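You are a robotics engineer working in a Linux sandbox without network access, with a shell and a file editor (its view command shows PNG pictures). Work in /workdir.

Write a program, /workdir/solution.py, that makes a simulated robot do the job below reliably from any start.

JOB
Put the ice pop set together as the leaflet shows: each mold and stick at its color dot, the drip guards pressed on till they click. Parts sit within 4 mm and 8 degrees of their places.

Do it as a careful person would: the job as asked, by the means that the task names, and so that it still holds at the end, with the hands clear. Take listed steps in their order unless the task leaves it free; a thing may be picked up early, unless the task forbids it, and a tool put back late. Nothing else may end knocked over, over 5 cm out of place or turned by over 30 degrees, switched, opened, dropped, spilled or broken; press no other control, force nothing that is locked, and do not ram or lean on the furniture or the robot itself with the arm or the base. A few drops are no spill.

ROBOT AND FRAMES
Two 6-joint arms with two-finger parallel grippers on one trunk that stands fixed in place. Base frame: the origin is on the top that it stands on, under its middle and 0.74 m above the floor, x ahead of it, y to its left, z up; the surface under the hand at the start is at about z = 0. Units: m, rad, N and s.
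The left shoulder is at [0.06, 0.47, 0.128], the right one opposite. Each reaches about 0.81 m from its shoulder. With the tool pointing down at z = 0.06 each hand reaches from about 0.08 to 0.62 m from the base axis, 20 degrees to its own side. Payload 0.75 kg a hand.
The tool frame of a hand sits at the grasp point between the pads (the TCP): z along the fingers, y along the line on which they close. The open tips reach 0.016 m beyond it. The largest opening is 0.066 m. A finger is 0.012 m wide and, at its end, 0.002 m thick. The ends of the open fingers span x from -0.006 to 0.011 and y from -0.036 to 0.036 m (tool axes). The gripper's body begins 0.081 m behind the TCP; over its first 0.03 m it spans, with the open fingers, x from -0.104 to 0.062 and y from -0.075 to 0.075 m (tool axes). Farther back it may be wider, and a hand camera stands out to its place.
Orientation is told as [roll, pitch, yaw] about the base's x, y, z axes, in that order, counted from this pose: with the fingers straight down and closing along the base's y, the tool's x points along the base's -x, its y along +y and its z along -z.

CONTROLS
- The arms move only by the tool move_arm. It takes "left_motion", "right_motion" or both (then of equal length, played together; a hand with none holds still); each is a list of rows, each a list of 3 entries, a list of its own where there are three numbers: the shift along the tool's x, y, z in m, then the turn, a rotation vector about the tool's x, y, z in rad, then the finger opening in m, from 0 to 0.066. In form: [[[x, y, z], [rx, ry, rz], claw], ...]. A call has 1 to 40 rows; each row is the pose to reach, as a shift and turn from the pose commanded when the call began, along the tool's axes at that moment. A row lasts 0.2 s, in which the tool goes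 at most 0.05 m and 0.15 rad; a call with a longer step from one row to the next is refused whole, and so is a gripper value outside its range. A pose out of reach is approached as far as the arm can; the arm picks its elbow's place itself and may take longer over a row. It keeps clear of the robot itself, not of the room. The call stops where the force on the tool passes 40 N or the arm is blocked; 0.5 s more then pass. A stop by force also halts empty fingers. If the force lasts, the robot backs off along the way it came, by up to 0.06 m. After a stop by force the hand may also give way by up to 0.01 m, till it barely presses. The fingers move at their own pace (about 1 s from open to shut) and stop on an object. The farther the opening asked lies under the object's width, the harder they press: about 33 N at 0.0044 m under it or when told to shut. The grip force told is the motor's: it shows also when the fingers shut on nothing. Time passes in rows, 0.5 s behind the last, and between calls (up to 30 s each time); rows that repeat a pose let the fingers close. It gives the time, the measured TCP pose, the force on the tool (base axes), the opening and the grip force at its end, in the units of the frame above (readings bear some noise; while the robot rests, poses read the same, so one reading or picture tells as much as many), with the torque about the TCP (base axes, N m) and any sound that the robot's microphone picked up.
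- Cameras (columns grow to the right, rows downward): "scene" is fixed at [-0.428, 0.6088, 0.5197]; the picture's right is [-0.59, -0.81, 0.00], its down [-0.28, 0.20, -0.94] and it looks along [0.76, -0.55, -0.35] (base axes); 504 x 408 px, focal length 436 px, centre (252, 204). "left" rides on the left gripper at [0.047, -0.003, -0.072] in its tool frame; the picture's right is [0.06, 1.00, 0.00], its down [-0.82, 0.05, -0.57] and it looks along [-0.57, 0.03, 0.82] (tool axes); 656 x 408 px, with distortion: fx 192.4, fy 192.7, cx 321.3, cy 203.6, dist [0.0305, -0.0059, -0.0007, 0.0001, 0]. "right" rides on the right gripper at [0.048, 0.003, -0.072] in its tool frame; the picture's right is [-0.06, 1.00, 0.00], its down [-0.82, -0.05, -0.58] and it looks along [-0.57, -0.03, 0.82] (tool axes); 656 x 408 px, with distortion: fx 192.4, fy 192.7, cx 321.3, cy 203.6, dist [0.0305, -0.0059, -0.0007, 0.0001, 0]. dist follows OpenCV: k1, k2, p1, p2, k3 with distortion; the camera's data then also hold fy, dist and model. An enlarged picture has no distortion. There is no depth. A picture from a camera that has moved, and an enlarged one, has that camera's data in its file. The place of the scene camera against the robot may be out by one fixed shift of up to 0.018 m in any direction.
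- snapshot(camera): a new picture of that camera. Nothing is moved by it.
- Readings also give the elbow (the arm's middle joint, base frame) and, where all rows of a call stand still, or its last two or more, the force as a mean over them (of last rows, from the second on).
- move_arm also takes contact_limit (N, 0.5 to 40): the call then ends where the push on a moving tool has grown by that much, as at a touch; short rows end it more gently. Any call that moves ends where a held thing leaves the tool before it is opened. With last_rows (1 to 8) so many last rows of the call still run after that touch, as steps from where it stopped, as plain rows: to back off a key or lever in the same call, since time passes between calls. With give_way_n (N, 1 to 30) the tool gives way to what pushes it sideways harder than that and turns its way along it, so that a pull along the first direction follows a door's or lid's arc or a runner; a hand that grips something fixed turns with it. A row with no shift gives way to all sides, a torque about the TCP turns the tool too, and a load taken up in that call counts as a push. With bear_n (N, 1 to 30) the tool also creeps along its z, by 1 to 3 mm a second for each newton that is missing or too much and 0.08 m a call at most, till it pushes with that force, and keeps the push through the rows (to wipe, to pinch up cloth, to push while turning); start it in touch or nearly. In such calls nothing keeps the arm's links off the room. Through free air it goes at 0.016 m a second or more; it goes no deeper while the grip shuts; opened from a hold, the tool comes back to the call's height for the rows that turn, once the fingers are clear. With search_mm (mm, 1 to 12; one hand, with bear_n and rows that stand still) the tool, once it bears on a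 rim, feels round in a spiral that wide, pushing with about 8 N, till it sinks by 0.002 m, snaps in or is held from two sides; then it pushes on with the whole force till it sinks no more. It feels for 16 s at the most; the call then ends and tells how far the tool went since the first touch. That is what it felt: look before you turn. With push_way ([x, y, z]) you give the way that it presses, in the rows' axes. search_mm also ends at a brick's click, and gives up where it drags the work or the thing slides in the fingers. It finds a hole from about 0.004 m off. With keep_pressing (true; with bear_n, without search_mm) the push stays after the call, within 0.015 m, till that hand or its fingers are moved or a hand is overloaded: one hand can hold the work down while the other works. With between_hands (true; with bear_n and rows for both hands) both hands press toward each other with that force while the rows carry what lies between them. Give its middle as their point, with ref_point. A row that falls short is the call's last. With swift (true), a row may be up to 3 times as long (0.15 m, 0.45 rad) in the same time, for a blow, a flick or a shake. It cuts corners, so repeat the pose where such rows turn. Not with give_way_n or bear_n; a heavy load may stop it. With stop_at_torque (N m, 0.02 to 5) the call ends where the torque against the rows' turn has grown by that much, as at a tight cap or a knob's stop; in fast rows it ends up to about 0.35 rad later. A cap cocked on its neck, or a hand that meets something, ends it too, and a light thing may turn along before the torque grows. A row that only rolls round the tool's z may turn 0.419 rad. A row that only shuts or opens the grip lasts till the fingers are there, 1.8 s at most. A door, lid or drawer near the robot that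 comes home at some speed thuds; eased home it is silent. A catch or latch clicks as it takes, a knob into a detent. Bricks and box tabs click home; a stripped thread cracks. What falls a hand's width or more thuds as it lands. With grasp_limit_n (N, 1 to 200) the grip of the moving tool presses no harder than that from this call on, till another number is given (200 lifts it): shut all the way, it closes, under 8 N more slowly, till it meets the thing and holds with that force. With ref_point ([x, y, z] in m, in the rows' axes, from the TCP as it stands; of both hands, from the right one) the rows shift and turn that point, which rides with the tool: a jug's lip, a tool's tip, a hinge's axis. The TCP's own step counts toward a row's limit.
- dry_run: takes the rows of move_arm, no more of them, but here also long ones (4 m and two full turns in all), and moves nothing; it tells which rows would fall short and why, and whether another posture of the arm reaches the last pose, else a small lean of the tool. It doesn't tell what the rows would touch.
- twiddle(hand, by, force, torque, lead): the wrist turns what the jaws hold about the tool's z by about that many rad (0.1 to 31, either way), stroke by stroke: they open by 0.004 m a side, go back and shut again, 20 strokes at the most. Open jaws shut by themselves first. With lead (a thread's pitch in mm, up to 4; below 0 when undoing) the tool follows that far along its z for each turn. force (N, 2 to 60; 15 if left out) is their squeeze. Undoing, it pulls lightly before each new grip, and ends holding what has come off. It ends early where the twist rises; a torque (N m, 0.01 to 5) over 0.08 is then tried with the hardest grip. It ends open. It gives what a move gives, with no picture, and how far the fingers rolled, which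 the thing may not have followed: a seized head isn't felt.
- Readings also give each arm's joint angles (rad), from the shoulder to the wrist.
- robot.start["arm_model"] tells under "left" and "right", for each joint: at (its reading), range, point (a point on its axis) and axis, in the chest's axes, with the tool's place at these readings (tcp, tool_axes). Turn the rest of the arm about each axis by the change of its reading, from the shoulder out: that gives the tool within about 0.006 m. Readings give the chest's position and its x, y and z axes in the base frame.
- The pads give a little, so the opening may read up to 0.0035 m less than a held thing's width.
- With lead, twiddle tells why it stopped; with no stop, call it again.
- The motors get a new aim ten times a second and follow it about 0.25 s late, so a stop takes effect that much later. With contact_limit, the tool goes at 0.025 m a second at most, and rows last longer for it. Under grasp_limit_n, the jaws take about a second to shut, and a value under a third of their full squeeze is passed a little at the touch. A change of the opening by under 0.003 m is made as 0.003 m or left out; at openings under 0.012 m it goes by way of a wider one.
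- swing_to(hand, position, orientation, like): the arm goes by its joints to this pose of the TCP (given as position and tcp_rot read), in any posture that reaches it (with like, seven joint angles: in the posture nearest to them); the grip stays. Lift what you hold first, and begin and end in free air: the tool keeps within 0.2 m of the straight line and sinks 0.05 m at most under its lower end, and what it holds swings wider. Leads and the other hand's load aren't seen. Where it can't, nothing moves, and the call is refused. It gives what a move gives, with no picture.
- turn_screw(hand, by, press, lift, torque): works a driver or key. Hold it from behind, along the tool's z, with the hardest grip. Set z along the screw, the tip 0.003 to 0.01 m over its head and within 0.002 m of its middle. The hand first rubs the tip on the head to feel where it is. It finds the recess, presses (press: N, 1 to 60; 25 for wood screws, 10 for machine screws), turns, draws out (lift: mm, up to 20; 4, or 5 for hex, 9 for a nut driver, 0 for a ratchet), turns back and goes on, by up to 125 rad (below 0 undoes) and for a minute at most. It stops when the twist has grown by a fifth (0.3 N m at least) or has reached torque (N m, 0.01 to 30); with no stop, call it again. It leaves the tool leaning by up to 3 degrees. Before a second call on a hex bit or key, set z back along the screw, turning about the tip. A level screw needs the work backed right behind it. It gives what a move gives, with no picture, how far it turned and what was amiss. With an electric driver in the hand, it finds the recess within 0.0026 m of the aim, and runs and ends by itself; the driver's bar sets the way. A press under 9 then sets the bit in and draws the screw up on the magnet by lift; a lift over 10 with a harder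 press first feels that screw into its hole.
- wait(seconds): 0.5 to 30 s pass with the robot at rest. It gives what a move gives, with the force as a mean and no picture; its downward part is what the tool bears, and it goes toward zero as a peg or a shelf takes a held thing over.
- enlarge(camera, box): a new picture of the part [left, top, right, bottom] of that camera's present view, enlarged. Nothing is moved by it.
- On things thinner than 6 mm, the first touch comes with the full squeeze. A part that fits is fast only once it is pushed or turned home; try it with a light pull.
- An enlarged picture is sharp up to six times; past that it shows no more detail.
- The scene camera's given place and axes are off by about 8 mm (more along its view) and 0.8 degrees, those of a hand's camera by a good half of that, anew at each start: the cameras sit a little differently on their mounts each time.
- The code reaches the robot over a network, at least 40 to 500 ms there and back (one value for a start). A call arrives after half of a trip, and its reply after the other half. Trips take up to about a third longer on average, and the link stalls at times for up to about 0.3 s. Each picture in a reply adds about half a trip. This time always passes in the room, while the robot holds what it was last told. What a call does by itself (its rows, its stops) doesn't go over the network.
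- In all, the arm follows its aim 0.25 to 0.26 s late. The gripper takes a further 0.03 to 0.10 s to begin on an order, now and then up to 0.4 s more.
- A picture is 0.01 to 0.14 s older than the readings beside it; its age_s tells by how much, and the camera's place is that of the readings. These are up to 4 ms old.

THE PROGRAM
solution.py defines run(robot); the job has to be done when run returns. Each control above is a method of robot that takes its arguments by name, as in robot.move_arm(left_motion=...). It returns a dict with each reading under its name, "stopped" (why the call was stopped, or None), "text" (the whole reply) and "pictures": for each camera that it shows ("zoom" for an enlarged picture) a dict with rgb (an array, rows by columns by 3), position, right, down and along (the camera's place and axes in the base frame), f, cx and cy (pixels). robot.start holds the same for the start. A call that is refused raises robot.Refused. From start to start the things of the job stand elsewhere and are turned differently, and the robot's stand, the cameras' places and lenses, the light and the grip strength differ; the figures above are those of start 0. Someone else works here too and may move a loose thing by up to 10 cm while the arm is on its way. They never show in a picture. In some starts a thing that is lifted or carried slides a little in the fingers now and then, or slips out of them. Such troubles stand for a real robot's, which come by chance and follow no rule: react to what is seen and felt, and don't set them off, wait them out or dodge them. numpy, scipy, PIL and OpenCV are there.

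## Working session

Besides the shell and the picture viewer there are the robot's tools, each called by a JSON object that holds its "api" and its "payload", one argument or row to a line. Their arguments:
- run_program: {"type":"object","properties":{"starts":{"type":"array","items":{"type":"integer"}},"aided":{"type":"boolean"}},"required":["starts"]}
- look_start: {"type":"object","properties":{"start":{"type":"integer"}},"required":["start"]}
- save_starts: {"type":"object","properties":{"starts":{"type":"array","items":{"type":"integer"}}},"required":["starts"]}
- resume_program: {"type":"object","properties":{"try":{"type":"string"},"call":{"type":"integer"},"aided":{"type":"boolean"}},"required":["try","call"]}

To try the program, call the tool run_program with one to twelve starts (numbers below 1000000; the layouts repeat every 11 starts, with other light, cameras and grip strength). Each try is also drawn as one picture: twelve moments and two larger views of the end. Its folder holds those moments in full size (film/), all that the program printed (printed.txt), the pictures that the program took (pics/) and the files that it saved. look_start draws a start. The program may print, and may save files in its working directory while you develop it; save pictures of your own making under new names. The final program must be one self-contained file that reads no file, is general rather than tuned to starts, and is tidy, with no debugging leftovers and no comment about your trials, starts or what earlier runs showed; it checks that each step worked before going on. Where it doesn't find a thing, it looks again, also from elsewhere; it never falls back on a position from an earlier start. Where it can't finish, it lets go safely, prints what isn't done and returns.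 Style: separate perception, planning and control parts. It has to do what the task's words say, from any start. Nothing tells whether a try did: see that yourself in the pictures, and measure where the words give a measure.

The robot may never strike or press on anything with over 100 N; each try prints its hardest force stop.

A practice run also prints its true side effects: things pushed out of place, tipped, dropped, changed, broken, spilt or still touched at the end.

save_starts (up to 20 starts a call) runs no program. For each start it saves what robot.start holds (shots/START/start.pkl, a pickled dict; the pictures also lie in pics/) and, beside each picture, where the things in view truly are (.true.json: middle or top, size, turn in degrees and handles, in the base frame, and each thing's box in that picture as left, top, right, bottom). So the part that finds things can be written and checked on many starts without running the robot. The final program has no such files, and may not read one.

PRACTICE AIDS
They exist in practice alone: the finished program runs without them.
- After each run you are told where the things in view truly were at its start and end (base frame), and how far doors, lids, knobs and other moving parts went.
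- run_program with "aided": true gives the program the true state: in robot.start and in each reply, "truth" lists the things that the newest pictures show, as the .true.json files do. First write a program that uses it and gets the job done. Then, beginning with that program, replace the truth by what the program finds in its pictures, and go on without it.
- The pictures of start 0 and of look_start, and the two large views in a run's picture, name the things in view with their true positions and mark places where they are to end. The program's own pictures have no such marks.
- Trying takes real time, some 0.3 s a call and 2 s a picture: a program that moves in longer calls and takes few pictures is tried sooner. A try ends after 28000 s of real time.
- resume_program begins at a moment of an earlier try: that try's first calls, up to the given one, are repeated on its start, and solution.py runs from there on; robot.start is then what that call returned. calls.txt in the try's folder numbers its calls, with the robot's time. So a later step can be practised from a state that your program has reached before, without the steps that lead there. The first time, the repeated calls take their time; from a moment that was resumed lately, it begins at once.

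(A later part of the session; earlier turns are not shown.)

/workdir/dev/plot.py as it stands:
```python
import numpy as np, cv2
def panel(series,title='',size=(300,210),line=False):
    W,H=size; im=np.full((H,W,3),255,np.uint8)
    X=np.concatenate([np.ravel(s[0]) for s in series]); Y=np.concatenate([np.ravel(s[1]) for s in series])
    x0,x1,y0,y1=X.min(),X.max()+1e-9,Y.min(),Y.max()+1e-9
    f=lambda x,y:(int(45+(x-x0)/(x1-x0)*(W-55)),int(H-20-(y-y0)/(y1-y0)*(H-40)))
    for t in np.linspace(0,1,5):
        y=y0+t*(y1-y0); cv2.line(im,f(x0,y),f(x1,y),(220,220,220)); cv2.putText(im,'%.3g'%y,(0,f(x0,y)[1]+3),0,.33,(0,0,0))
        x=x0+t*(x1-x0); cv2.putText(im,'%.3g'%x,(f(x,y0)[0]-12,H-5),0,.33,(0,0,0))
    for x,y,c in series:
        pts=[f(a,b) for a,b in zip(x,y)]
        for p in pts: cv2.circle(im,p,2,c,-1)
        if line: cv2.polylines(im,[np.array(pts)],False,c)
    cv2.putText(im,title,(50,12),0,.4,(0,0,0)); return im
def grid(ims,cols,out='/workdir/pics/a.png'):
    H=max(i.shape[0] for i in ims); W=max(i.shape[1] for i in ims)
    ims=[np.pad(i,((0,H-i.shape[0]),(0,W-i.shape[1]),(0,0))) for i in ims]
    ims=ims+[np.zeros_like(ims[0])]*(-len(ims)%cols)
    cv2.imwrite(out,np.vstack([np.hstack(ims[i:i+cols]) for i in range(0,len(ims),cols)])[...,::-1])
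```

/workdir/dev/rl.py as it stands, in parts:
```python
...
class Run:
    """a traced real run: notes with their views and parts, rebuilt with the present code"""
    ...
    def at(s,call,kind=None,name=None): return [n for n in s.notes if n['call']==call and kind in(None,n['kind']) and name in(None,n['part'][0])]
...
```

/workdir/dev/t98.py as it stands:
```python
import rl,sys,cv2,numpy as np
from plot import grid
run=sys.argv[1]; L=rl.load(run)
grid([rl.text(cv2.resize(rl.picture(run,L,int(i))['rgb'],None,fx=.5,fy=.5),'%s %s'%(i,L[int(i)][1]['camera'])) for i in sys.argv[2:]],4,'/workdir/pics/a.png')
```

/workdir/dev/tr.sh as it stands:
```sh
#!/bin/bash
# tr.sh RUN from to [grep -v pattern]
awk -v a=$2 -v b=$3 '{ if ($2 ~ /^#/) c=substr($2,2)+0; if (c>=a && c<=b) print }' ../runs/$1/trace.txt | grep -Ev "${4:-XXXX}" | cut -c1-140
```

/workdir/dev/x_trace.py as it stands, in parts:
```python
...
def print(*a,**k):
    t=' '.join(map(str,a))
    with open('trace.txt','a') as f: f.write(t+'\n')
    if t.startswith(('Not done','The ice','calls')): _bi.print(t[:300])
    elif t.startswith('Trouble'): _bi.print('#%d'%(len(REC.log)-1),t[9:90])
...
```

{"api": "run_program", "payload": {
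  "starts": [120,122,123,124,125,126,127,128,129,130,131,132],
  "aided": true
}}

```text
start 120: the program ran to its end; ended at 1250 s after 520 calls; force stops 0; side effects: none; picture: runs/033_start120/film.png
truly, at the start (base frame, m): ice pop stand middle [0.215, -0.088, 0.009], turned -143.0 degrees; ice pop mold middle [0.314, 0.271, 0.053], turned -85.0 degrees; ice pop stick middle [0.349, -0.328, 0.064], turned -90.0 degrees; ice pop mold middle [0.127, 0.19, 0.012], turned -10.0 degrees; ice pop stick middle [0.349, -0.455, 0.064], turned -90.0 degrees; ice pop mold middle [0.325, 0.043, 0.023], turned -138.0 degrees; ice pop stick middle [0.349, -0.266, 0.064], turned -90.0 degrees; ice pop mold middle [0.183, 0.345, 0.012], turned 101.0 degrees; ice pop stick middle [0.349, -0.393, 0.064], turned -90.0 degrees; drip guard middle [0.206, -0.253, 0.017], turned -90.0 degrees; drip guard middle [0.244, -0.329, 0.017], turned -90.0 degrees; drip guard middle [0.244, -0.391, 0.017], turned -90.0 degrees; drip guard middle [0.2, -0.463, 0.017], turned 109.0 degrees; stick board middle [0.294, -0.36, 0.022], turned -90.0 degrees; mold board middle [0.3, 0.2, 0.012], turned -90.0 degrees; leaflet middle [0.541, -0.405, 0.133], turned -83.0 degrees
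truly, at the end (base frame, m): ice pop stand middle [0.215, -0.087, 0.009], turned -143.0 degrees; ice pop mold middle [0.295, -0.038, 0.049], turned 37.0 degrees; ice pop stick middle [0.295, -0.037, 0.085], turned 37.0 degrees; ice pop mold middle [0.245, -0.075, 0.049], turned 37.0 degrees; ice pop stick middle [0.245, -0.075, 0.085], turned 38.0 degrees; ice pop mold middle [0.195, -0.112, 0.049], turned 37.0 degrees; ice pop stick middle [0.195, -0.111, 0.085], turned 35.0 degrees; ice pop mold middle [0.146, -0.149, 0.049], turned 37.0 degrees; ice pop stick middle [0.146, -0.149, 0.085], turned 37.0 degrees; drip guard middle [0.195, -0.112, 0.096], turned -143.0 degrees; drip guard middle [0.245, -0.075, 0.096], turned 38.0 degrees; drip guard middle [0.146, -0.149, 0.096], turned -143.0 degrees; drip guard middle [0.295, -0.038, 0.096], turned -143.0 degrees; stick board middle [0.294, -0.36, 0.022], turned -90.0 degrees; leaflet middle [0.541, -0.405, 0.133], turned -83.0 degrees; mold board middle [0.3, 0.2, 0.012], turned -90.0 degrees
#349 INJECTED drop of green stick row 10/24 at [ 0.271 -0.186  0.262]
#349 the right arm stopped: the held thing left the tool.
#350 the green stick slipped out.
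#404 the red stick is not where it was.
The ice pop set is put together.
calls 521 real 2061 s in calls 1473 s

start 122: the program ran to its end; ended at 1254 s after 533 calls; force stops 0; side effects: none; picture: runs/033_start122/film.png
truly, at the start (base frame, m): ice pop stand middle [0.22, -0.049, 0.009], turned 155.0 degrees; ice pop mold middle [0.367, 0.343, 0.012], turned -92.0 degrees; ice pop stick middle [0.356, -0.315, 0.064], turned -91.0 degrees; ice pop mold middle [0.128, 0.093, 0.012], turned -162.0 degrees; ice pop stick middle [0.354, -0.442, 0.064], turned -91.0 degrees; ice pop mold middle [0.304, 0.122, 0.053], turned 87.0 degrees; ice pop stick middle [0.357, -0.253, 0.064], turned -91.0 degrees; ice pop mold middle [0.123, 0.218, 0.012], turned 12.0 degrees; ice pop stick middle [0.355, -0.38, 0.064], turned -91.0 degrees; drip guard middle [0.252, -0.253, 0.017], turned -91.0 degrees; drip guard middle [0.251, -0.315, 0.017], turned -91.0 degrees; drip guard middle [0.25, -0.377, 0.017], turned -91.0 degrees; drip guard middle [0.215, -0.46, 0.017], turned -64.0 degrees; stick board middle [0.3, -0.347, 0.022], turned -91.0 degrees; leaflet middle [0.578, -0.444, 0.133], turned -89.0 degrees; mold board middle [0.295, 0.197, 0.012], turned -88.0 degrees
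truly, at the end (base frame, m): ice pop stand middle [0.22, -0.049, 0.009], turned 154.0 degrees; ice pop mold middle [0.301, -0.097, 0.049], turned 154.0 degrees; ice pop stick middle [0.3, -0.096, 0.085], turned -24.0 degrees; ice pop mold middle [0.244, -0.069, 0.049], turned 154.0 degrees; ice pop stick middle [0.244, -0.07, 0.085], turned -25.0 degrees; ice pop mold middle [0.189, -0.042, 0.049], turned -26.0 degrees; ice pop stick middle [0.189, -0.042, 0.085], turned 155.0 degrees; ice pop mold middle [0.133, -0.015, 0.049], turned -26.0 degrees; ice pop stick middle [0.133, -0.015, 0.085], turned -26.0 degrees; drip guard middle [0.189, -0.042, 0.096], turned 155.0 degrees; drip guard middle [0.301, -0.097, 0.096], turned 155.0 degrees; drip guard middle [0.244, -0.069, 0.096], turned 154.0 degrees; drip guard middle [0.133, -0.015, 0.096], turned 154.0 degrees; stick board middle [0.298, -0.348, 0.022], turned -91.0 degrees; leaflet middle [0.578, -0.444, 0.133], turned -89.0 degrees; mold board middle [0.295, 0.197, 0.012], turned -88.0 degrees
#347 INJECTED no place for drip guard
#396 INJECTED drop of red stick row 2/17 at [ 0.357 -0.303  0.205]
#396 the right arm stopped: the held thing left the tool.
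#397 the red stick slipped out.
#434 the red stick is not where it was.
#446 INJECTED no place for red stick
The ice pop set is put together.
calls 534 real 1999 s in calls 1544 s

start 123: the program ran to its end; ended at 1312 s after 523 calls; force stops 0; side effects: none; picture: runs/033_start123/film.png
truly, at the start (base frame, m): ice pop stand middle [0.212, -0.047, 0.009], turned 18.0 degrees; ice pop mold middle [0.402, 0.286, 0.053], turned -115.0 degrees; ice pop stick middle [0.367, -0.316, 0.064], turned -92.0 degrees; ice pop mold middle [0.257, 0.151, 0.053], turned -86.0 degrees; ice pop stick middle [0.362, -0.442, 0.064], turned -92.0 degrees; ice pop mold middle [0.361, 0.069, 0.012], turned -91.0 degrees; ice pop stick middle [0.37, -0.254, 0.064], turned -92.0 degrees; ice pop mold middle [0.301, 0.271, 0.053], turned -178.0 degrees; ice pop stick middle [0.365, -0.38, 0.064], turned -92.0 degrees; drip guard middle [0.305, -0.218, 0.015], turned -174.0 degrees; drip guard middle [0.262, -0.313, 0.017], turned -92.0 degrees; drip guard middle [0.217, -0.388, 0.017], turned 167.0 degrees; drip guard middle [0.23, -0.47, 0.015], turned -121.0 degrees; stick board middle [0.311, -0.346, 0.022], turned -92.0 degrees; leaflet middle [0.576, -0.462, 0.133], turned -87.0 degrees; mold board middle [0.305, 0.197, 0.012], turned -86.0 degrees
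truly, at the end (base frame, m): ice pop stand middle [0.213, -0.047, 0.009], turned 18.0 degrees; ice pop mold middle [0.122, -0.068, 0.049], turned -162.0 degrees; ice pop stick middle [0.123, -0.068, 0.085], turned 17.0 degrees; ice pop mold middle [0.181, -0.05, 0.049], turned 18.0 degrees; ice pop stick middle [0.18, -0.05, 0.085], turned 19.0 degrees; ice pop mold middle [0.241, -0.03, 0.049], turned -162.0 degrees; ice pop stick middle [0.241, -0.03, 0.085], turned 17.0 degrees; ice pop mold middle [0.299, -0.012, 0.049], turned 18.0 degrees; ice pop stick middle [0.299, -0.012, 0.085], turned 18.0 degrees; drip guard middle [0.181, -0.05, 0.096], turned 18.0 degrees; drip guard middle [0.122, -0.068, 0.096], turned 17.0 degrees; drip guard middle [0.299, -0.012, 0.096], turned 18.0 degrees; drip guard middle [0.241, -0.03, 0.096], turned 17.0 degrees; stick board middle [0.311, -0.347, 0.022], turned -93.0 degrees; leaflet middle [0.576, -0.462, 0.133], turned -87.0 degrees; mold board middle [0.305, 0.197, 0.012], turned -86.0 degrees
#342 INJECTED no place for drip guard
#442 INJECTED no place for green stick
The ice pop set is put together.
calls 524 real 1966 s in calls 1508 s

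start 124: the program ran to its end; ended at 1081 s after 455 calls; force stops 0; side effects: none; picture: runs/033_start124/film.png
truly, at the start (base frame, m): ice pop stand middle [0.226, -0.001, 0.009], turned -164.0 degrees; ice pop mold middle [0.352, 0.292, 0.053], turned -90.0 degrees; ice pop stick middle [0.357, -0.245, 0.064], turned -82.0 degrees; ice pop mold middle [0.203, 0.2, 0.053], turned 169.0 degrees; ice pop stick middle [0.374, -0.37, 0.064], turned -82.0 degrees; ice pop mold middle [0.401, 0.183, 0.053], turned 142.0 degrees; ice pop stick middle [0.348, -0.184, 0.064], turned -82.0 degrees; ice pop mold middle [0.285, 0.332, 0.053], turned 71.0 degrees; ice pop stick middle [0.366, -0.309, 0.064], turned -82.0 degrees; drip guard middle [0.244, -0.2, 0.017], turned -82.0 degrees; drip guard middle [0.253, -0.261, 0.017], turned -82.0 degrees; drip guard middle [0.262, -0.322, 0.017], turned -82.0 degrees; drip guard middle [0.211, -0.407, 0.012], turned -166.0 degrees; stick board middle [0.307, -0.285, 0.022], turned -82.0 degrees; mold board middle [0.3, 0.25, 0.012], turned -90.0 degrees; leaflet middle [0.566, -0.409, 0.133], turned -94.0 degrees
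truly, at the end (base frame, m): ice pop stand middle [0.226, -0.001, 0.009], turned -164.0 degrees; ice pop mold middle [0.317, 0.017, 0.049], turned 15.0 degrees; ice pop stick middle [0.317, 0.017, 0.085], turned 16.0 degrees; ice pop mold middle [0.258, -0.001, 0.049], turned 16.0 degrees; ice pop stick middle [0.257, -0.001, 0.085], turned 16.0 degrees; ice pop mold middle [0.198, -0.018, 0.049], turned 16.0 degrees; ice pop stick middle [0.198, -0.018, 0.085], turned -164.0 degrees; ice pop mold middle [0.138, -0.035, 0.049], turned 16.0 degrees; ice pop stick middle [0.138, -0.035, 0.085], turned 16.0 degrees; drip guard middle [0.198, -0.018, 0.096], turned -164.0 degrees; drip guard middle [0.258, -0.001, 0.096], turned -164.0 degrees; drip guard middle [0.317, 0.017, 0.096], turned 16.0 degrees; drip guard middle [0.138, -0.035, 0.096], turned 16.0 degrees; stick board middle [0.307, -0.285, 0.022], turned -82.0 degrees; mold board middle [0.3, 0.25, 0.012], turned -90.0 degrees; leaflet middle [0.566, -0.409, 0.133], turned -94.0 degrees
#149 INJECTED no place for green mold
#373 INJECTED no place for red stick
The ice pop set is put together.
calls 456 real 1654 s in calls 1332 s

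start 125: the program ran to its end; ended at 1197 s after 536 calls; force stops 0; side effects: none; picture: runs/033_start125/film.png
truly, at the start (base frame, m): ice pop stand middle [0.269, -0.061, 0.009], turned 106.0 degrees; ice pop mold middle [0.272, 0.276, 0.053], turned -153.0 degrees; ice pop stick middle [0.35, -0.318, 0.064], turned -90.0 degrees; ice pop mold middle [0.238, 0.081, 0.026], turned 106.0 degrees; ice pop stick middle [0.35, -0.444, 0.064], turned -90.0 degrees; ice pop mold middle [0.344, 0.153, 0.053], turned -82.0 degrees; ice pop stick middle [0.35, -0.256, 0.064], turned -90.0 degrees; ice pop mold middle [0.192, 0.205, 0.053], turned -90.0 degrees; ice pop stick middle [0.35, -0.382, 0.064], turned -90.0 degrees; drip guard middle [0.245, -0.257, 0.017], turned -90.0 degrees; drip guard middle [0.245, -0.319, 0.017], turned -90.0 degrees; drip guard middle [0.234, -0.375, 0.017], turned 102.0 degrees; drip guard middle [0.245, -0.443, 0.017], turned -90.0 degrees; stick board middle [0.295, -0.35, 0.022], turned -90.0 degrees; mold board middle [0.279, 0.221, 0.012], turned -76.0 degrees; leaflet middle [0.57, -0.455, 0.133], turned -87.0 degrees
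truly, at the end (base frame, m): ice pop stand middle [0.269, -0.061, 0.009], turned 106.0 degrees; ice pop mold middle [0.287, -0.152, 0.049], turned 106.0 degrees; ice pop stick middle [0.286, -0.152, 0.085], turned -74.0 degrees; ice pop mold middle [0.27, -0.093, 0.049], turned -74.0 degrees; ice pop stick middle [0.269, -0.093, 0.085], turned -74.0 degrees; ice pop mold middle [0.252, -0.034, 0.049], turned -74.0 degrees; ice pop stick middle [0.252, -0.034, 0.085], turned 106.0 degrees; ice pop mold middle [0.236, 0.026, 0.049], turned 106.0 degrees; ice pop stick middle [0.236, 0.026, 0.085], turned -74.0 degrees; drip guard middle [0.252, -0.034, 0.096], turned -74.0 degrees; drip guard middle [0.236, 0.026, 0.096], turned -74.0 degrees; drip guard middle [0.287, -0.152, 0.096], turned -74.0 degrees; drip guard middle [0.27, -0.093, 0.096], turned -74.0 degrees; stick board middle [0.295, -0.35, 0.022], turned -90.0 degrees; mold board middle [0.279, 0.221, 0.012], turned -76.0 degrees; leaflet middle [0.57, -0.455, 0.133], turned -87.0 degrees
#101 INJECTED no place for red mold
#348 INJECTED no place for drip guard
#427 INJECTED drop of red stick row 6/33 at [ 0.349 -0.286  0.22 ]
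#427 the right arm stopped: the held thing left the tool.
#428 the red stick slipped out.
The ice pop set is put together.
calls 537 real 1858 s in calls 1413 s

start 126: the program ran to its end; ended at 1110 s after 480 calls; force stops 0; side effects: none; picture: runs/033_start126/film.png
truly, at the start (base frame, m): ice pop stand middle [0.215, -0.132, 0.009], turned 178.0 degrees; ice pop mold middle [0.38, 0.284, 0.053], turned 110.0 degrees; ice pop stick middle [0.36, -0.311, 0.064], turned -90.0 degrees; ice pop mold middle [0.197, 0.13, 0.053], turned 179.0 degrees; ice pop stick middle [0.361, -0.438, 0.064], turned -90.0 degrees; ice pop mold middle [0.321, 0.042, 0.012], turned -86.0 degrees; ice pop stick middle [0.36, -0.249, 0.064], turned -90.0 degrees; ice pop mold middle [0.234, 0.208, 0.053], turned -104.0 degrees; ice pop stick middle [0.361, -0.376, 0.064], turned -90.0 degrees; drip guard middle [0.255, -0.251, 0.017], turned -90.0 degrees; drip guard middle [0.255, -0.313, 0.017], turned -90.0 degrees; drip guard middle [0.256, -0.375, 0.017], turned -90.0 degrees; drip guard middle [0.195, -0.466, 0.013], turned -3.0 degrees; stick board middle [0.305, -0.344, 0.022], turned -90.0 degrees; leaflet middle [0.549, -0.417, 0.133], turned -95.0 degrees; mold board middle [0.3, 0.2, 0.012], turned -90.0 degrees
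truly, at the end (base frame, m): ice pop stand middle [0.215, -0.132, 0.009], turned 178.0 degrees; ice pop mold middle [0.308, -0.143, 0.049], turned -2.0 degrees; ice pop stick middle [0.307, -0.143, 0.085], turned -4.0 degrees; ice pop mold middle [0.246, -0.141, 0.049], turned 178.0 degrees; ice pop stick middle [0.246, -0.141, 0.085], turned -2.0 degrees; ice pop mold middle [0.184, -0.139, 0.049], turned 178.0 degrees; ice pop stick middle [0.184, -0.139, 0.085], turned 178.0 degrees; ice pop mold middle [0.122, -0.136, 0.049], turned 178.0 degrees; ice pop stick middle [0.122, -0.136, 0.085], turned 178.0 degrees; drip guard middle [0.246, -0.141, 0.096], turned 178.0 degrees; drip guard middle [0.122, -0.136, 0.096], turned 178.0 degrees; drip guard middle [0.308, -0.143, 0.096], turned -3.0 degrees; drip guard middle [0.184, -0.139, 0.096], turned 178.0 degrees; stick board middle [0.305, -0.344, 0.022], turned -90.0 degrees; leaflet middle [0.549, -0.417, 0.133], turned -95.0 degrees; mold board middle [0.3, 0.2, 0.012], turned -90.0 degrees
#212 INJECTED no place for drip guard
#371 INJECTED no place for blue stick
The ice pop set is put together.
calls 481 real 1757 s in calls 1314 s

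start 127: the program ran to its end; ended at 773 s after 267 calls; force stops 0; side effects: none; picture: runs/033_start127/film.png
truly, at the start (base frame, m): ice pop stand middle [0.098, -0.107, 0.009], turned -119.0 degrees; ice pop mold middle [-0.118, 0.321, 0.012], turned -56.0 degrees; ice pop stick middle [0.358, -0.19, 0.064], turned -49.0 degrees; ice pop mold middle [0.05, 0.048, 0.023], turned 46.0 degrees; ice pop stick middle [0.44, -0.286, 0.064], turned -49.0 degrees; ice pop mold middle [0.126, 0.137, 0.012], turned -24.0 degrees; ice pop stick middle [0.318, -0.143, 0.064], turned -49.0 degrees; ice pop mold middle [-0.137, 0.127, 0.053], turned -44.0 degrees; ice pop stick middle [0.4, -0.239, 0.064], turned -49.0 degrees; drip guard middle [0.206, -0.225, 0.017], turned -169.0 degrees; drip guard middle [0.279, -0.259, 0.017], turned -49.0 degrees; drip guard middle [0.319, -0.306, 0.017], turned -49.0 degrees; drip guard middle [0.36, -0.353, 0.017], turned -49.0 degrees; stick board middle [0.337, -0.25, 0.022], turned -49.0 degrees; leaflet middle [0.549, -0.099, 0.133], turned -48.0 degrees
truly, at the end (base frame, m): ice pop stand middle [0.098, -0.108, 0.009], turned -120.0 degrees; ice pop mold middle [0.15, -0.031, 0.049], turned 61.0 degrees; ice pop stick middle [0.358, -0.19, 0.064], turned -49.0 degrees; ice pop mold middle [0.05, 0.048, 0.023], turned 46.0 degrees; ice pop stick middle [0.44, -0.286, 0.064], turned -49.0 degrees; ice pop mold middle [0.09, -0.139, 0.049], turned 61.0 degrees; ice pop stick middle [0.318, -0.143, 0.064], turned -49.0 degrees; ice pop mold middle [0.059, -0.194, 0.049], turned -120.0 degrees; ice pop stick middle [0.4, -0.239, 0.064], turned -49.0 degrees; drip guard middle [0.206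, -0.225, 0.017], turned -169.0 degrees; drip guard middle [0.279, -0.259, 0.017], turned -49.0 degrees; drip guard middle [0.319, -0.306, 0.017], turned -49.0 degrees; drip guard middle [0.36, -0.353, 0.017], turned -49.0 degrees; stick board middle [0.337, -0.25, 0.022], turned -49.0 degrees
#107 the left arm stopped: stopped in row 6 (left hand): the held thing left the tool;
#108 the green mold slipped out.
Not done: no mold sits at the orange dot; no drip guard sits at the red dot; no drip guard sits at the orange dot; no drip guard sits at the green dot; no drip guard sits at the blue dot; no stick sits at the red dot; no stick sits at the orange dot; no stick sits at the green dot; no stick sits at 
calls 268 real 1262 s in calls 903 s

start 128: the program ran to its end; ended at 1238 s after 537 calls; force stops 0; side effects: none; picture: runs/033_start128/film.png
truly, at the start (base frame, m): ice pop stand middle [0.214, -0.045, 0.009], turned 88.0 degrees; ice pop mold middle [0.268, 0.36, 0.012], turned -58.0 degrees; ice pop stick middle [0.362, -0.307, 0.064], turned -94.0 degrees; ice pop mold middle [0.246, 0.204, 0.053], turned 65.0 degrees; ice pop stick middle [0.354, -0.434, 0.064], turned -94.0 degrees; ice pop mold middle [0.356, 0.124, 0.053], turned 99.0 degrees; ice pop stick middle [0.366, -0.246, 0.064], turned -94.0 degrees; ice pop mold middle [0.207, 0.27, 0.053], turned -45.0 degrees; ice pop stick middle [0.358, -0.372, 0.064], turned -94.0 degrees; drip guard middle [0.261, -0.24, 0.017], turned -94.0 degrees; drip guard middle [0.223, -0.31, 0.017], turned -89.0 degrees; drip guard middle [0.194, -0.377, 0.014], turned -35.0 degrees; drip guard middle [0.283, -0.448, 0.017], turned -86.0 degrees; stick board middle [0.305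, -0.336, 0.022], turned -94.0 degrees; leaflet middle [0.574, -0.399, 0.133], turned -90.0 degrees; mold board middle [0.3, 0.2, 0.012], turned -90.0 degrees
truly, at the end (base frame, m): ice pop stand middle [0.214, -0.045, 0.009], turned 88.0 degrees; ice pop mold middle [0.204, -0.138, 0.049], turned -91.0 degrees; ice pop stick middle [0.204, -0.138, 0.085], turned -91.0 degrees; ice pop mold middle [0.205, -0.076, 0.049], turned 89.0 degrees; ice pop stick middle [0.205, -0.076, 0.085], turned -91.0 degrees; ice pop mold middle [0.207, -0.013, 0.049], turned -91.0 degrees; ice pop stick middle [0.207, -0.014, 0.085], turned -91.0 degrees; ice pop mold middle [0.208, 0.048, 0.049], turned 88.0 degrees; ice pop stick middle [0.208, 0.049, 0.085], turned -92.0 degrees; drip guard middle [0.208, 0.048, 0.096], turned -92.0 degrees; drip guard middle [0.207, -0.013, 0.096], turned -91.0 degrees; drip guard middle [0.205, -0.076, 0.096], turned -91.0 degrees; drip guard middle [0.204, -0.138, 0.096], turned 89.0 degrees; stick board middle [0.305, -0.336, 0.022], turned -94.0 degrees; leaflet middle [0.574, -0.399, 0.133], turned -90.0 degrees; mold board middle [0.3, 0.2, 0.012], turned -90.0 degrees
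#126 INJECTED no place for green mold
#330 INJECTED no place for drip guard
#402 INJECTED drop of green stick row 7/15 at [ 0.277 -0.088  0.261]
#402 the right arm stopped: the held thing left the tool.
#403 the green stick slipped out.
#441 INJECTED no place for red stick
The ice pop set is put together.
calls 538 real 1935 s in calls 1452 s

start 129: the program ran to its end; ended at 1192 s after 507 calls; force stops 0; side effects: none; picture: runs/033_start129/film.png
truly, at the start (base frame, m): ice pop stand middle [0.225, -0.063, 0.009], turned -2.0 degrees; ice pop mold middle [0.401, 0.336, 0.012], turned 71.0 degrees; ice pop stick middle [0.348, -0.313, 0.064], turned -86.0 degrees; ice pop mold middle [0.204, 0.142, 0.053], turned 62.0 degrees; ice pop stick middle [0.358, -0.439, 0.064], turned -86.0 degrees; ice pop mold middle [0.346, 0.037, 0.023], turned -14.0 degrees; ice pop stick middle [0.344, -0.251, 0.064], turned -86.0 degrees; ice pop mold middle [0.268, 0.29, 0.053], turned -97.0 degrees; ice pop stick middle [0.353, -0.377, 0.064], turned -86.0 degrees; drip guard middle [0.288, -0.217, 0.012], turned 95.0 degrees; drip guard middle [0.244, -0.322, 0.017], turned -86.0 degrees; drip guard middle [0.248, -0.383, 0.017], turned -86.0 degrees; drip guard middle [0.222, -0.45, 0.017], turned 74.0 degrees; leaflet middle [0.546, -0.445, 0.133], turned -92.0 degrees; mold board middle [0.315, 0.203, 0.012], turned -97.0 degrees; stick board middle [0.296, -0.349, 0.022], turned -86.0 degrees
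truly, at the end (base frame, m): ice pop stand middle [0.226, -0.062, 0.009], turned -2.0 degrees; ice pop mold middle [0.134, -0.051, 0.049], turned 179.0 degrees; ice pop stick middle [0.134, -0.051, 0.085], turned 178.0 degrees; ice pop mold middle [0.196, -0.053, 0.049], turned 178.0 degrees; ice pop stick middle [0.196, -0.053, 0.085], turned 178.0 degrees; ice pop mold middle [0.258, -0.055, 0.049], turned 179.0 degrees; ice pop stick middle [0.258, -0.056, 0.085], turned 177.0 degrees; ice pop mold middle [0.32, -0.057, 0.049], turned 178.0 degrees; ice pop stick middle [0.319, -0.057, 0.085], turned -2.0 degrees; drip guard middle [0.32, -0.057, 0.096], turned 178.0 degrees; drip guard middle [0.258, -0.055, 0.096], turned 178.0 degrees; drip guard middle [0.196, -0.053, 0.096], turned 178.0 degrees; drip guard middle [0.134, -0.051, 0.096], turned 178.0 degrees; stick board middle [0.296, -0.349, 0.022], turned -86.0 degrees; leaflet middle [0.546, -0.445, 0.133], turned -92.0 degrees; mold board middle [0.315, 0.203, 0.012], turned -97.0 degrees
#118 the part does not go in.
#186 the part does not go in.
#204 the red mold is not where it was.
#320 INJECTED no place for drip guard
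#402 INJECTED drop of orange stick row 3/21 at [ 0.36  -0.406  0.237]
#402 the right arm stopped: the held thing left the tool.
#403 the orange stick slipped out.
The ice pop set is put together.
calls 508 real 1890 s in calls 1408 s

start 130: the program ran to its end; ended at 2203 s after 937 calls; force stops 1, the hardest at 40 N; side effects: none; picture: runs/033_start130/film.png
truly, at the start (base frame, m): ice pop stand middle [0.216, -0.113, 0.009], turned 162.0 degrees; ice pop mold middle [0.477, 0.217, 0.023], turned -84.0 degrees; ice pop stick middle [0.355, -0.319, 0.064], turned -93.0 degrees; ice pop mold middle [0.25, 0.117, 0.053], turned -89.0 degrees; ice pop stick middle [0.347, -0.446, 0.064], turned -93.0 degrees; ice pop mold middle [0.358, 0.046, 0.012], turned 86.0 degrees; ice pop stick middle [0.359, -0.258, 0.064], turned -93.0 degrees; ice pop mold middle [0.301, 0.362, 0.023], turned -3.0 degrees; ice pop stick middle [0.351, -0.384, 0.064], turned -93.0 degrees; drip guard middle [0.194, -0.25, 0.014], turned 91.0 degrees; drip guard middle [0.25, -0.314, 0.017], turned -93.0 degrees; drip guard middle [0.223, -0.38, 0.017], turned -86.0 degrees; drip guard middle [0.24, -0.463, 0.017], turned -11.0 degrees; stick board middle [0.298, -0.348, 0.022], turned -93.0 degrees; mold board middle [0.3, 0.2, 0.012], turned -90.0 degrees; leaflet middle [0.546, -0.428, 0.133], turned -92.0 degrees
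truly, at the end (base frame, m): ice pop stand middle [0.22, -0.115, 0.009], turned 160.0 degrees; ice pop mold middle [0.305, -0.153, 0.049], turned 161.0 degrees; ice pop stick middle [0.305, -0.153, 0.085], turned -18.0 degrees; ice pop mold middle [0.247, -0.132, 0.049], turned -19.0 degrees; ice pop stick middle [0.247, -0.132, 0.085], turned -19.0 degrees; ice pop mold middle [0.188, -0.112, 0.049], turned -19.0 degrees; ice pop stick middle [0.189, -0.112, 0.085], turned -20.0 degrees; ice pop mold middle [0.13, -0.091, 0.049], turned -20.0 degrees; ice pop stick middle [0.13, -0.091, 0.085], turned 161.0 degrees; drip guard middle [0.188, -0.112, 0.096], turned -20.0 degrees; drip guard middle [0.305, -0.153, 0.096], turned 161.0 degrees; drip guard middle [0.13, -0.091, 0.096], turned 161.0 degrees; drip guard middle [0.247, -0.132, 0.096], turned -19.0 degrees; stick board middle [0.298, -0.348, 0.022], turned -93.0 degrees; leaflet middle [0.546, -0.428, 0.133], turned -92.0 degrees; mold board middle [0.3, 0.2, 0.012], turned -90.0 degrees
#110 INJECTED no place for green mold
#434 INJECTED drop of blue stick row 5/20 at [ 0.323 -0.306  0.277]
#434 the right arm stopped: the held thing left the tool.
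#435 the blue stick slipped out.
#488 the blue stick is not where it was.
#579 the blue stick is not in line.
#604 the blue stick is not in line.
#629 the blue stick is not in line.
#654 the blue stick is not in line.
#673 the part does not go in.
#676 the drip guard is not where it was.
#703 the right arm stopped: stopped in row 8 (right hand): the force on the tool passe
#833 the part does not go in.
#866 the guard did not click.
#879 the guard did not click.
Not done: no click was heard at the blue dot.
calls 938 real 3293 s in calls 2715 s

start 131: the program ran to its end; ended at 1364 s after 514 calls; force stops 0; side effects: none; picture: runs/033_start131/film.png
truly, at the start (base frame, m): ice pop stand middle [0.215, -0.088, 0.009], turned -143.0 degrees; ice pop mold middle [0.314, 0.271, 0.053], turned -85.0 degrees; ice pop stick middle [0.349, -0.328, 0.064], turned -90.0 degrees; ice pop mold middle [0.127, 0.19, 0.012], turned -10.0 degrees; ice pop stick middle [0.349, -0.455, 0.064], turned -90.0 degrees; ice pop mold middle [0.325, 0.042, 0.023], turned -138.0 degrees; ice pop stick middle [0.349, -0.266, 0.064], turned -90.0 degrees; ice pop mold middle [0.183, 0.345, 0.012], turned 101.0 degrees; ice pop stick middle [0.349, -0.393, 0.064], turned -90.0 degrees; drip guard middle [0.206, -0.253, 0.017], turned -90.0 degrees; drip guard middle [0.244, -0.329, 0.017], turned -90.0 degrees; drip guard middle [0.244, -0.391, 0.017], turned -90.0 degrees; drip guard middle [0.2, -0.463, 0.017], turned 109.0 degrees; leaflet middle [0.541, -0.405, 0.133], turned -83.0 degrees; stick board middle [0.294, -0.36, 0.022], turned -90.0 degrees; mold board middle [0.3, 0.2, 0.012], turned -90.0 degrees
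truly, at the end (base frame, m): ice pop stand middle [0.215, -0.088, 0.009], turned -143.0 degrees; ice pop mold middle [0.294, -0.039, 0.049], turned 37.0 degrees; ice pop stick middle [0.294, -0.039, 0.085], turned -143.0 degrees; ice pop mold middle [0.245, -0.076, 0.049], turned 37.0 degrees; ice pop stick middle [0.245, -0.076, 0.085], turned 38.0 degrees; ice pop mold middle [0.195, -0.112, 0.049], turned 37.0 degrees; ice pop stick middle [0.195, -0.112, 0.085], turned -144.0 degrees; ice pop mold middle [0.146, -0.15, 0.049], turned 37.0 degrees; ice pop stick middle [0.146, -0.15, 0.085], turned 39.0 degrees; drip guard middle [0.294, -0.039, 0.096], turned -143.0 degrees; drip guard middle [0.245, -0.076, 0.096], turned -143.0 degrees; drip guard middle [0.195, -0.112, 0.096], turned -143.0 degrees; drip guard middle [0.146, -0.15, 0.096], turned 37.0 degrees; stick board middle [0.294, -0.36, 0.022], turned -90.0 degrees; leaflet middle [0.541, -0.405, 0.133], turned -83.0 degrees; mold board middle [0.3, 0.2, 0.012], turned -90.0 degrees
#341 INJECTED drop of green stick row 5/25 at [ 0.316 -0.232  0.236]
#341 the right arm stopped: the held thing left the tool.
#342 the green stick slipped out.
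#357 INJECTED no place for red stick
The ice pop set is put together.
calls 515 real 2137 s in calls 1634 s

start 132: the program ran to its end; ended at 1118 s after 470 calls; force stops 0; side effects: none; picture: runs/033_start132/film.png
truly, at the start (base frame, m): ice pop stand middle [0.239, -0.045, 0.009], turned 107.0 degrees; ice pop mold middle [0.472, 0.3, 0.012], turned -170.0 degrees; ice pop stick middle [0.35, -0.318, 0.064], turned -90.0 degrees; ice pop mold middle [0.216, 0.189, 0.053], turned 94.0 degrees; ice pop stick middle [0.35, -0.444, 0.064], turned -90.0 degrees; ice pop mold middle [0.352, 0.158, 0.053], turned -90.0 degrees; ice pop stick middle [0.35, -0.256, 0.064], turned -90.0 degrees; ice pop mold middle [0.275, 0.279, 0.053], turned -139.0 degrees; ice pop stick middle [0.35, -0.382, 0.064], turned -90.0 degrees; drip guard middle [0.262, -0.239, 0.017], turned -179.0 degrees; drip guard middle [0.245, -0.319, 0.017], turned -90.0 degrees; drip guard middle [0.285, -0.392, 0.017], turned -124.0 degrees; drip guard middle [0.201, -0.481, 0.013], turned -109.0 degrees; stick board middle [0.295, -0.35, 0.022], turned -90.0 degrees; leaflet middle [0.554, -0.396, 0.133], turned -89.0 degrees; mold board middle [0.3, 0.2, 0.012], turned -90.0 degrees
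truly, at the end (base frame, m): ice pop stand middle [0.239, -0.046, 0.009], turned 107.0 degrees; ice pop mold middle [0.258, -0.137, 0.049], turned -74.0 degrees; ice pop stick middle [0.258, -0.137, 0.085], turned -74.0 degrees; ice pop mold middle [0.241, -0.078, 0.049], turned 107.0 degrees; ice pop stick middle [0.241, -0.077, 0.085], turned -74.0 degrees; ice pop mold middle [0.223, -0.018, 0.049], turned 107.0 degrees; ice pop stick middle [0.223, -0.018, 0.085], turned -74.0 degrees; ice pop mold middle [0.205, 0.041, 0.049], turned -73.0 degrees; ice pop stick middle [0.205, 0.041, 0.085], turned -73.0 degrees; drip guard middle [0.258, -0.137, 0.096], turned -74.0 degrees; drip guard middle [0.223, -0.018, 0.096], turned 106.0 degrees; drip guard middle [0.205, 0.041, 0.096], turned -73.0 degrees; drip guard middle [0.241, -0.078, 0.096], turned -74.0 degrees; stick board middle [0.295, -0.35, 0.022], turned -90.0 degrees; leaflet middle [0.554, -0.396, 0.133], turned -89.0 degrees; mold board middle [0.3, 0.2, 0.012], turned -90.0 degrees
#178 INJECTED no place for red mold
#240 INJECTED no place for drip guard
The ice pop set is put together.
calls 471 real 1708 s in calls 1307 s
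```

```bash
cd /workdir && cp final_028.py solution.py && cd dev && ./tr.sh 033_start127 0 300 "refit stand|in hand" | cut -c1-220
```

```text
  94 #35 mapped 16 views 
  94 #35 identify stand at 67 -99 9: 65 -95 2 tilt 2 q0.76 f0.91 a0.71 c1.00 n357 views 1 
  94 #35   stand q0.97 f0.80 a0.61 c1.00 n459 
  94 #35 identify stand at 67 -104 9: 65 -98 2 tilt 2 q0.97 f0.89 a0.69 c1.00 n470 views 1 
  94 #35   stand q0.97 f0.89 a0.69 c1.00 n470 
 101 #37   stand q0.98 f0.85 a0.60 c1.00 n415 
 108 #39   stand q0.94 f0.96 a0.72 c1.00 n501 
 112 #41   stand q0.98 f0.90 a0.69 c1.00 n531 
 119 #43   stand q0.98 f0.87 a0.66 c1.00 n512 
 123 #45   stand q0.97 f0.90 a0.70 c1.00 n541 
 130 #47   stand q0.98 f0.83 a0.50 c1.00 n450 
 134 #49   stand q0.98 f0.88 a0.66 c1.00 n457 
 134 #49   misfits 0.3 0.9 0.4 0.4 0.8 0.6 0.3 
 144 #52   stand q0.94 f0.94 a0.66 c1.00 n387 
 149 #54   stand q0.94 f0.96 a0.69 c1.00 n573 
 154 #56   stand q0.92 f0.94 a0.69 c1.00 n445 
 159 #58   stand q0.93 f0.96 a0.71 c1.00 n460 
 167 #60   stand q0.80 f0.93 a0.61 c1.00 n352 
 167 #60 identify stand at 83 -126 9: 90 -114 8 tilt 1 q0.53 f0.97 a0.58 c0.99 n242 views 1 
 167 #60   stand q0.80 f0.93 a0.61 c1.00 n353 
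 167 #60 identify stand at 143 -26 9: 117 -66 8 tilt 1 q0.53 f0.98 a0.64 c0.90 n191 views 1 
 167 #60   stand q0.80 f0.93 a0.61 c1.00 n353 
 172 #62   stand q0.95 f0.96 a0.57 c1.00 n543 
 177 #64   stand q0.81 f0.89 a0.62 c1.00 n399 
 177 #64   misfits 0.3 0.9 0.4 0.4 0.8 0.6 0.3 0.7 0.7 1.9 1.0 1.4 1.5 0.9 
 191 #68 identify red mold at -119 322 12: -122 321 11 tilt 88 q0.86 f0.97 a0.78 c0.99 n210 views 2 (2.2s)
 205 #72 identify orange mold at 51 40 44: 42 50 39 tilt 108 q0.73 f0.97 a0.81 c0.97 n124 views 2 (2.2s)
 219 #76 identify green mold at 127 133 12: 122 136 14 tilt 88 q0.94 f0.95 a0.79 c0.99 n228 views 2 (10.8s)
 232 #80 identify blue mold at -136 120 44: -141 125 53 tilt 0 q0.87 f0.88 a0.70 c0.99 n242 views 2 (11.3s)
 248 #85 identify red stick at 370 -195 56: 356 -190 64 tilt 1 q0.95 f0.86 a0.71 c0.98 n157 views 2 (7.5s)
 260 #89 identify orange stick at 440 -285 64: 438 -287 64 tilt 1 q0.93 f0.90 a0.76 c0.95 n114 views 2 (5.3s)
 271 #93 identify green stick at 315 -145 64: 315 -143 65 tilt 1 q0.94 f0.92 a0.78 c0.99 n119 views 2 (7.6s)
 271 #93 identify blue stick at 395 -240 64: 397 -239 64 tilt 1 q0.96 f0.81 a0.68 c1.00 n190 views 3 (13.1s)
 280 #95 identify drip guard at 315 -307 24: 317 -307 17 tilt 1 q0.88 f0.97 a0.83 c0.76 n346 views 2 (24.3s)
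 280 #95 identify drip guard at 356 -353 16: 357 -354 17 tilt 1 q0.93 f0.98 a0.89 c0.97 n556 views 3 (25.5s)
 298 #97 identify drip guard at 280 -263 17: 276 -260 17 tilt 0 q0.91 f0.97 a0.85 c0.98 n387 views 2 (21.9s)
 298 #97 identify drip guard at 205 -226 21: 204 -226 17 tilt 1 q0.94 f0.95 a0.86 c0.99 n586 views 3 (19.6s)
 298 #97 plan green mold slot 2 left w50 grasp-tilt 52 cost 2.9  (1.9s)
 324 #100   refit green mold q0.83 f0.92 a0.68 c1.00 n132 d -0.0 0.1 1.5 deg -0.2 -1.1 0.1 
Trouble: the left arm stopped: stopped in row 6 (left hand): the held thing left the tool; the commanded pose is now the measured one.
Trouble: the green mold slipped out.
 352 #115 identify green mold at 144 66 44: 157 53 13 tilt 89 q0.87 f0.92 a0.75 c0.99 n198 views 2 (2.8s)
 352 #115 plan blue mold slot 3 left w50 grasp-tilt 52 cost 2.7  
 366 #117   refit blue mold q0.75 f0.92 a0.68 c1.00 n120 d -0.7 0.1 -0.8 deg 0.3 -0.3 -1.7 
 428 #149   refit blue mold q0.77 f0.92 a0.68 c1.00 n104 d -1.3 -0.3 -0.1 deg -0.2 -0.1 0.4 
 428 #149 plan green mold slot 2 right w50 grasp-tilt 90 cost 6.0 via 250 15 12 (3.1s)
 444 #152   refit green mold q0.92 f0.87 a0.62 c1.00 n89 d -0.3 0.3 -0.7 deg -0.1 -1.9 -2.0 
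 480 #172   refit green mold q0.92 f0.98 a0.73 c1.00 n96 d -1.1 -0.1 -0.0 deg 0.4 -0.0 0.0 
 480 #172 plan green mold slot 2 left w50 grasp-tilt 52 cost 2.9  (2.5s)
 495 #175   refit green mold q0.80 f0.94 a0.70 c1.00 n127 d -0.5 -0.7 1.1 deg -0.2 0.0 0.0 
 536 #196   refit green mold q0.75 f0.90 a0.65 c1.00 n119 d -0.0 -0.3 0.1 deg 0.2 -0.1 0.3 
 536 #196 plan red mold slot 0 left w50 grasp-tilt 90 cost 4.7 via 160 295 12 (23.8s)
 563 #198   refit red mold q0.77 f0.95 a0.71 c1.00 n118 d -2.1 0.4 0.3 deg 0.4 -0.9 -2.1 
 606 #219   refit red mold q0.78 f0.96 a0.72 c1.00 n119 d -1.0 -0.2 0.1 deg 0.5 0.2 0.0 
 606 #219 plan red mold slot 0 left w50 grasp-tilt 52 cost 2.9  
 614 #221   refit red mold q0.80 f0.98 a0.72 c1.00 n126 d -1.2 -0.9 0.3 deg -0.2 -0.0 0.0 
 655 #242   refit red mold q0.76 f0.92 a0.67 c1.00 n121 d 0.8 -1.1 0.4 deg 0.2 -0.1 -0.1 
 664 #246 identify orange mold at 45 51 44: 48 47 25 tilt 87 q0.67 f0.81 a0.65 c0.89 n150 views 2 (3.6s)
 672 #248 identify orange mold at 55 46 44: 47 48 24 tilt 89 q0.69 f0.79 a0.66 c0.88 n234 views 3 (6.3s)
 682 #250 identify orange mold at 47 47 23: 48 48 24 tilt 89 q0.69 f0.83 a0.70 c0.93 n312 views 4 (5.4s)
 700 #254 identify orange mold at 56 34 44: 48 47 25 tilt 85 q0.65 f0.77 a0.61 c0.93 n167 views 2 (3.4s)
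 709 #256 identify orange mold at 56 34 44: 47 47 24 tilt 89 q0.69 f0.79 a0.66 c0.91 n229 views 3 (5.8s)
 718 #258 identify orange mold at 57 48 36: 47 47 24 tilt 89 q0.70 f0.84 a0.70 c0.94 n323 views 4 (8.1s)
 738 #262 identify orange mold at 45 51 44: 48 48 24 tilt 89 q0.66 f0.79 a0.63 c0.88 n141 views 2 (3.4s)
 747 #264 identify orange mold at 45 51 44: 47 47 23 tilt 89 q0.68 f0.86 a0.70 c0.92 n229 views 3 (4.9s)
 756 #266 identify orange mold at 56 34 44: 47 47 24 tilt 89 q0.68 f0.83 a0.68 c0.92 n309 views 4 (9.3s)
Not done: no mold sits at the orange dot; no drip guard sits at the red dot; no drip guard sits at the orange dot; no drip guard sits at the
calls 268 real 1262 s in calls 903 s
```

```bash
cd /workdir/dev && ./tr.sh 032_start116 0 260 "refit|in hand" | cut -c1-220
```

```text
 116 #40 mapped 19 views 
 116 #40 identify stand at 62 -94 9: 59 -90 1 tilt 2 q0.95 f0.83 a0.60 c0.98 n450 views 1 
 116 #40   stand q0.95 f0.87 a0.63 c1.00 n450 
 116 #40 identify stand at 93 -151 9: 101 -134 8 tilt 2 q0.74 f0.83 a0.59 c0.98 n342 views 1 
 116 #40   stand q0.73 f0.83 a0.59 c1.00 n340 
 125 #42   stand q0.51 f0.83 a0.40 c1.00 n242 
 125 #42 identify stand at 72 -94 9: 99 -59 8 tilt 2 q0.32 f0.95 a0.61 c0.79 n157 views 1 
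 125 #42   stand q0.54 f0.88 a0.53 c1.00 n217 
 125 #42 identify stand at -39 -72 9: -1 -95 9 tilt 3 q0.17 f0.87 a0.60 c0.60 n82 views 1 
 125 #42   stand q0.21 f0.65 a0.28 c1.00 n97 
 134 #44   stand q0.40 f0.73 a0.49 c1.00 n226 
 134 #44 identify stand at 87 -99 9: 83 -107 10 tilt 1 q0.98 f0.88 a0.67 c0.99 n531 views 1 
 134 #44   stand q0.98 f0.88 a0.67 c1.00 n531 
 134 #44 identify stand at 20 -4 9: 17 -34 13 tilt 3 q0.35 f0.79 a0.48 c0.59 n179 views 1 
 134 #44   stand q0.49 f0.72 a0.35 c1.00 n197 
 142 #46   stand q0.99 f0.93 a0.71 c1.00 n498 
 147 #48   stand q0.98 f0.95 a0.73 c1.00 n540 
 159 #50   stand q0.97 f0.89 a0.67 c1.00 n550 
 165 #52   stand q0.98 f0.92 a0.59 c1.00 n398 
 173 #54   stand q0.98 f0.92 a0.71 c1.00 n526 
 184 #57   stand q0.92 f0.95 a0.73 c1.00 n497 (1.8s)
 184 #57   misfits 0.6 0.8 0.9 1.0 1.0 1.0 0.1 
 189 #59   stand q0.93 f0.89 a0.63 c1.00 n387 
 194 #61   stand q0.82 f0.88 a0.57 c1.00 n354 
 200 #63   stand q0.96 f0.95 a0.73 c1.00 n555 
 206 #65   stand q0.82 f0.80 a0.54 c1.00 n394 
 217 #68   stand q0.93 f0.95 a0.72 c1.00 n489 (2.7s)
 222 #70   stand q0.94 f0.90 a0.67 c1.00 n482 
 238 #74 identify red mold at -126 323 12: -122 320 14 tilt 88 q0.83 f0.95 a0.79 c0.99 n199 views 2 (14.5s)
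 254 #78 identify orange mold at 82 17 35: 51 40 37 tilt 104 q0.60 f0.83 a0.68 c0.93 n124 views 2 (13.7s)
 264 #80 identify orange mold at 46 55 44: 47 47 23 tilt 89 q0.65 f0.73 a0.61 c0.94 n232 views 3 (17.5s)
 278 #84 identify orange mold at 87 12 23: 47 47 23 tilt 89 q0.68 f0.71 a0.62 c0.90 n318 views 4 (34.6s)
 298 #88 identify green mold at 127 133 12: 122 136 14 tilt 88 q0.93 f0.95 a0.79 c0.99 n222 views 2 (14.2s)
 313 #92 identify blue mold at -139 121 68: -141 125 52 tilt 0 q0.91 f0.88 a0.69 c1.00 n251 views 2 (16.4s)
 330 #97 identify red stick at 370 -190 56: 355 -190 63 tilt 1 q0.94 f0.86 a0.70 c0.99 n154 views 2 (12.5s)
 344 #101 identify orange stick at 440 -285 64: 438 -286 62 tilt 1 q0.93 f0.88 a0.74 c0.96 n114 views 2 (5.1s)
 344 #101 identify green stick at 310 -145 56: 315 -143 63 tilt 1 q0.97 f0.88 a0.73 c0.98 n149 views 2 (4.9s)
 344 #101 identify blue stick at 400 -240 64: 397 -239 64 tilt 1 q0.93 f0.80 a0.70 c1.00 n218 views 3 (3.3s)
 361 #105 identify drip guard at 279 -262 16: 276 -259 17 tilt 0 q0.93 f0.97 a0.83 c0.98 n327 views 2 (3.7s)
 361 #105 identify drip guard at 319 -306 13: 316 -306 17 tilt 0 q0.86 f1.00 a0.87 c0.95 n366 views 2 (3.9s)
 361 #105 identify drip guard at 360 -351 28: 357 -353 17 tilt 0 q0.94 f0.97 a0.89 c0.97 n585 views 3 (7.7s)
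 382 #107 identify drip guard at 205 -220 20: 203 -226 17 tilt 0 q0.93 f0.97 a0.85 c0.99 n398 views 2 (4.5s)
 382 #107 plan orange mold slot 1 right w28 grasp-tilt 42 cost 11.6 via 225 -90 44 (17.3s)
 450 #123 identify orange mold at 78 112 24: 79 92 23 tilt 89 q0.88 f0.73 a0.58 c0.99 n176 views 2 (2.4s)
 450 #123 plan green mold slot 2 left w50 grasp-tilt 52 cost 2.9  
Trouble: INJECTED drop of green mold row 8/25 at [0.135 0.039 0.207]
Trouble: the left arm stopped: the held thing left the tool.
Trouble: the green mold slipped out.
 504 #142 identify green mold at 86 0 44: 76 6 36 tilt 69 q0.80 f0.97 a0.76 c0.98 n206 views 2 (3.4s)
 504 #142 plan blue mold slot 3 right w28 grasp-tilt 52 cost 2.3  (1.8s)
 571 #165 plan green mold slot 2 right w28 grasp-tilt 30 cost 1.1  (2.1s)
 625 #188 plan orange mold slot 1 right w28 grasp-tilt 52 cost 1.8  (2.4s)
 673 #209 plan red mold slot 0 left w50 grasp-tilt 90 cost 4.7 via 85 215 12 (24.6s)
 742 #230 plan red mold slot 0 left w50 grasp-tilt 52 cost 2.9  
 793 #251 plan drip guard slot 3 right w36 grasp-tilt 0 cost 0.6  (14.3s)
```

```bash
cd /workdir/dev && export OMP_NUM_THREADS=1 && cat replay.py | head -40; (timeout 900 python state.py 033_start127 98 251 259 > out/st127.txt 2>&1 &); python - <<'E'
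import rl,numpy as np
from sol import *
np.set_printoptions(precision=3,suppress=True,linewidth=200)
R=rl.Run('033_start127')
for c in (72,250,258,266):
    n=[n for n in R.at(c,'identify') if n['part'][0]=='mold'][-1]; print(c,n['pose'][:3],[k for k in n])
E
python t98.py 033_start127 70 72 244 246 248 250
```

```text
"""replays a real run with the code it ran (or with the present one while the calls agree); stores each fit with its view.
usage: replay.py RUN [last call]  -> runs/RUN/fits.pkl (list of dict(call,kind,shape,colour,prior,pose,q,side,joints,opening,errors,known))"""
import sys, pickle, numpy as np, types, rl
class End(BaseException): pass
class Refused(Exception): pass
class Replay:
    Refused=Refused
    def __init__(s,run,last=10**9): s.run=run; s.L=rl.load(run); s.i=0; s.last=last; s.start=s.full(0)
    def full(s,i):
        r=dict(s.L[i][2]); r['pictures']={c:rl.picture(s.run,s.L,i,c) for c in r.get('pictures',{})}; return r
    def __getattr__(s,name):
        def call(**k):
            s.i+=1
            if s.i>=len(s.L) or s.i>s.last: raise End()
            n,kk,r=s.L[s.i]
            if n!=name or list(k)!=list(kk): print('DIVERGES at',s.i,n,name); raise End()
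            if isinstance(r,str): raise Refused(r)
            return s.full(s.i)
        return call
def module(run):
    text=open(f'/workdir/runs/{run}/solution.py').read().split('\ndef install(')[0]; M=types.ModuleType('ran'); sys.modules['ran']=M; exec(compile(text,'ran','exec'),vars(M)); return M
if __name__=='__main__':
    import trace_hooks, io, contextlib
    run=sys.argv[1]; M=module(run); R=Replay(run)
    class Rec:
        notes=[]
        @property
        def log(s): return range(R.i+1)
    M.REC=Rec(); trace_hooks.install(M,lambda:0)
    try:
        with contextlib.redirect_stdout(io.StringIO()) as out: M.run(R)
    except End: pass
    print(R.i,len(R.L),out.getvalue()[-300:]); pickle.dump(Rec.notes,open(f'/workdir/runs/{run}/notes.pkl','wb'))
72 [[ 0.679  0.251  0.69   0.042]
 [ 0.733 -0.177 -0.657  0.05 ]
 [-0.042  0.952 -0.304  0.039]] ['kind', 'pose', 'q', 'views', 'part', 'known', 'call', 'sup']
250 [[ 0.702 -0.032  0.711  0.048]
 [ 0.711 -0.009 -0.703  0.048]
 [ 0.029  0.999  0.017  0.024]] ['kind', 'pose', 'q', 'views', 'part', 'known', 'call', 'sup']
258 [[ 0.699 -0.061  0.713  0.047]
 [ 0.712 -0.029 -0.701  0.047]
 [ 0.063  0.998  0.023  0.024]] ['kind', 'pose', 'q', 'views', 'part', 'known', 'call', 'sup']
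266 [[ 0.7   -0.061  0.711  0.047]
 [ 0.711 -0.031 -0.703  0.047]
 [ 0.065  0.998  0.021  0.024]] ['kind', 'pose', 'q', 'views', 'part', 'known', 'call', 'sup']
```

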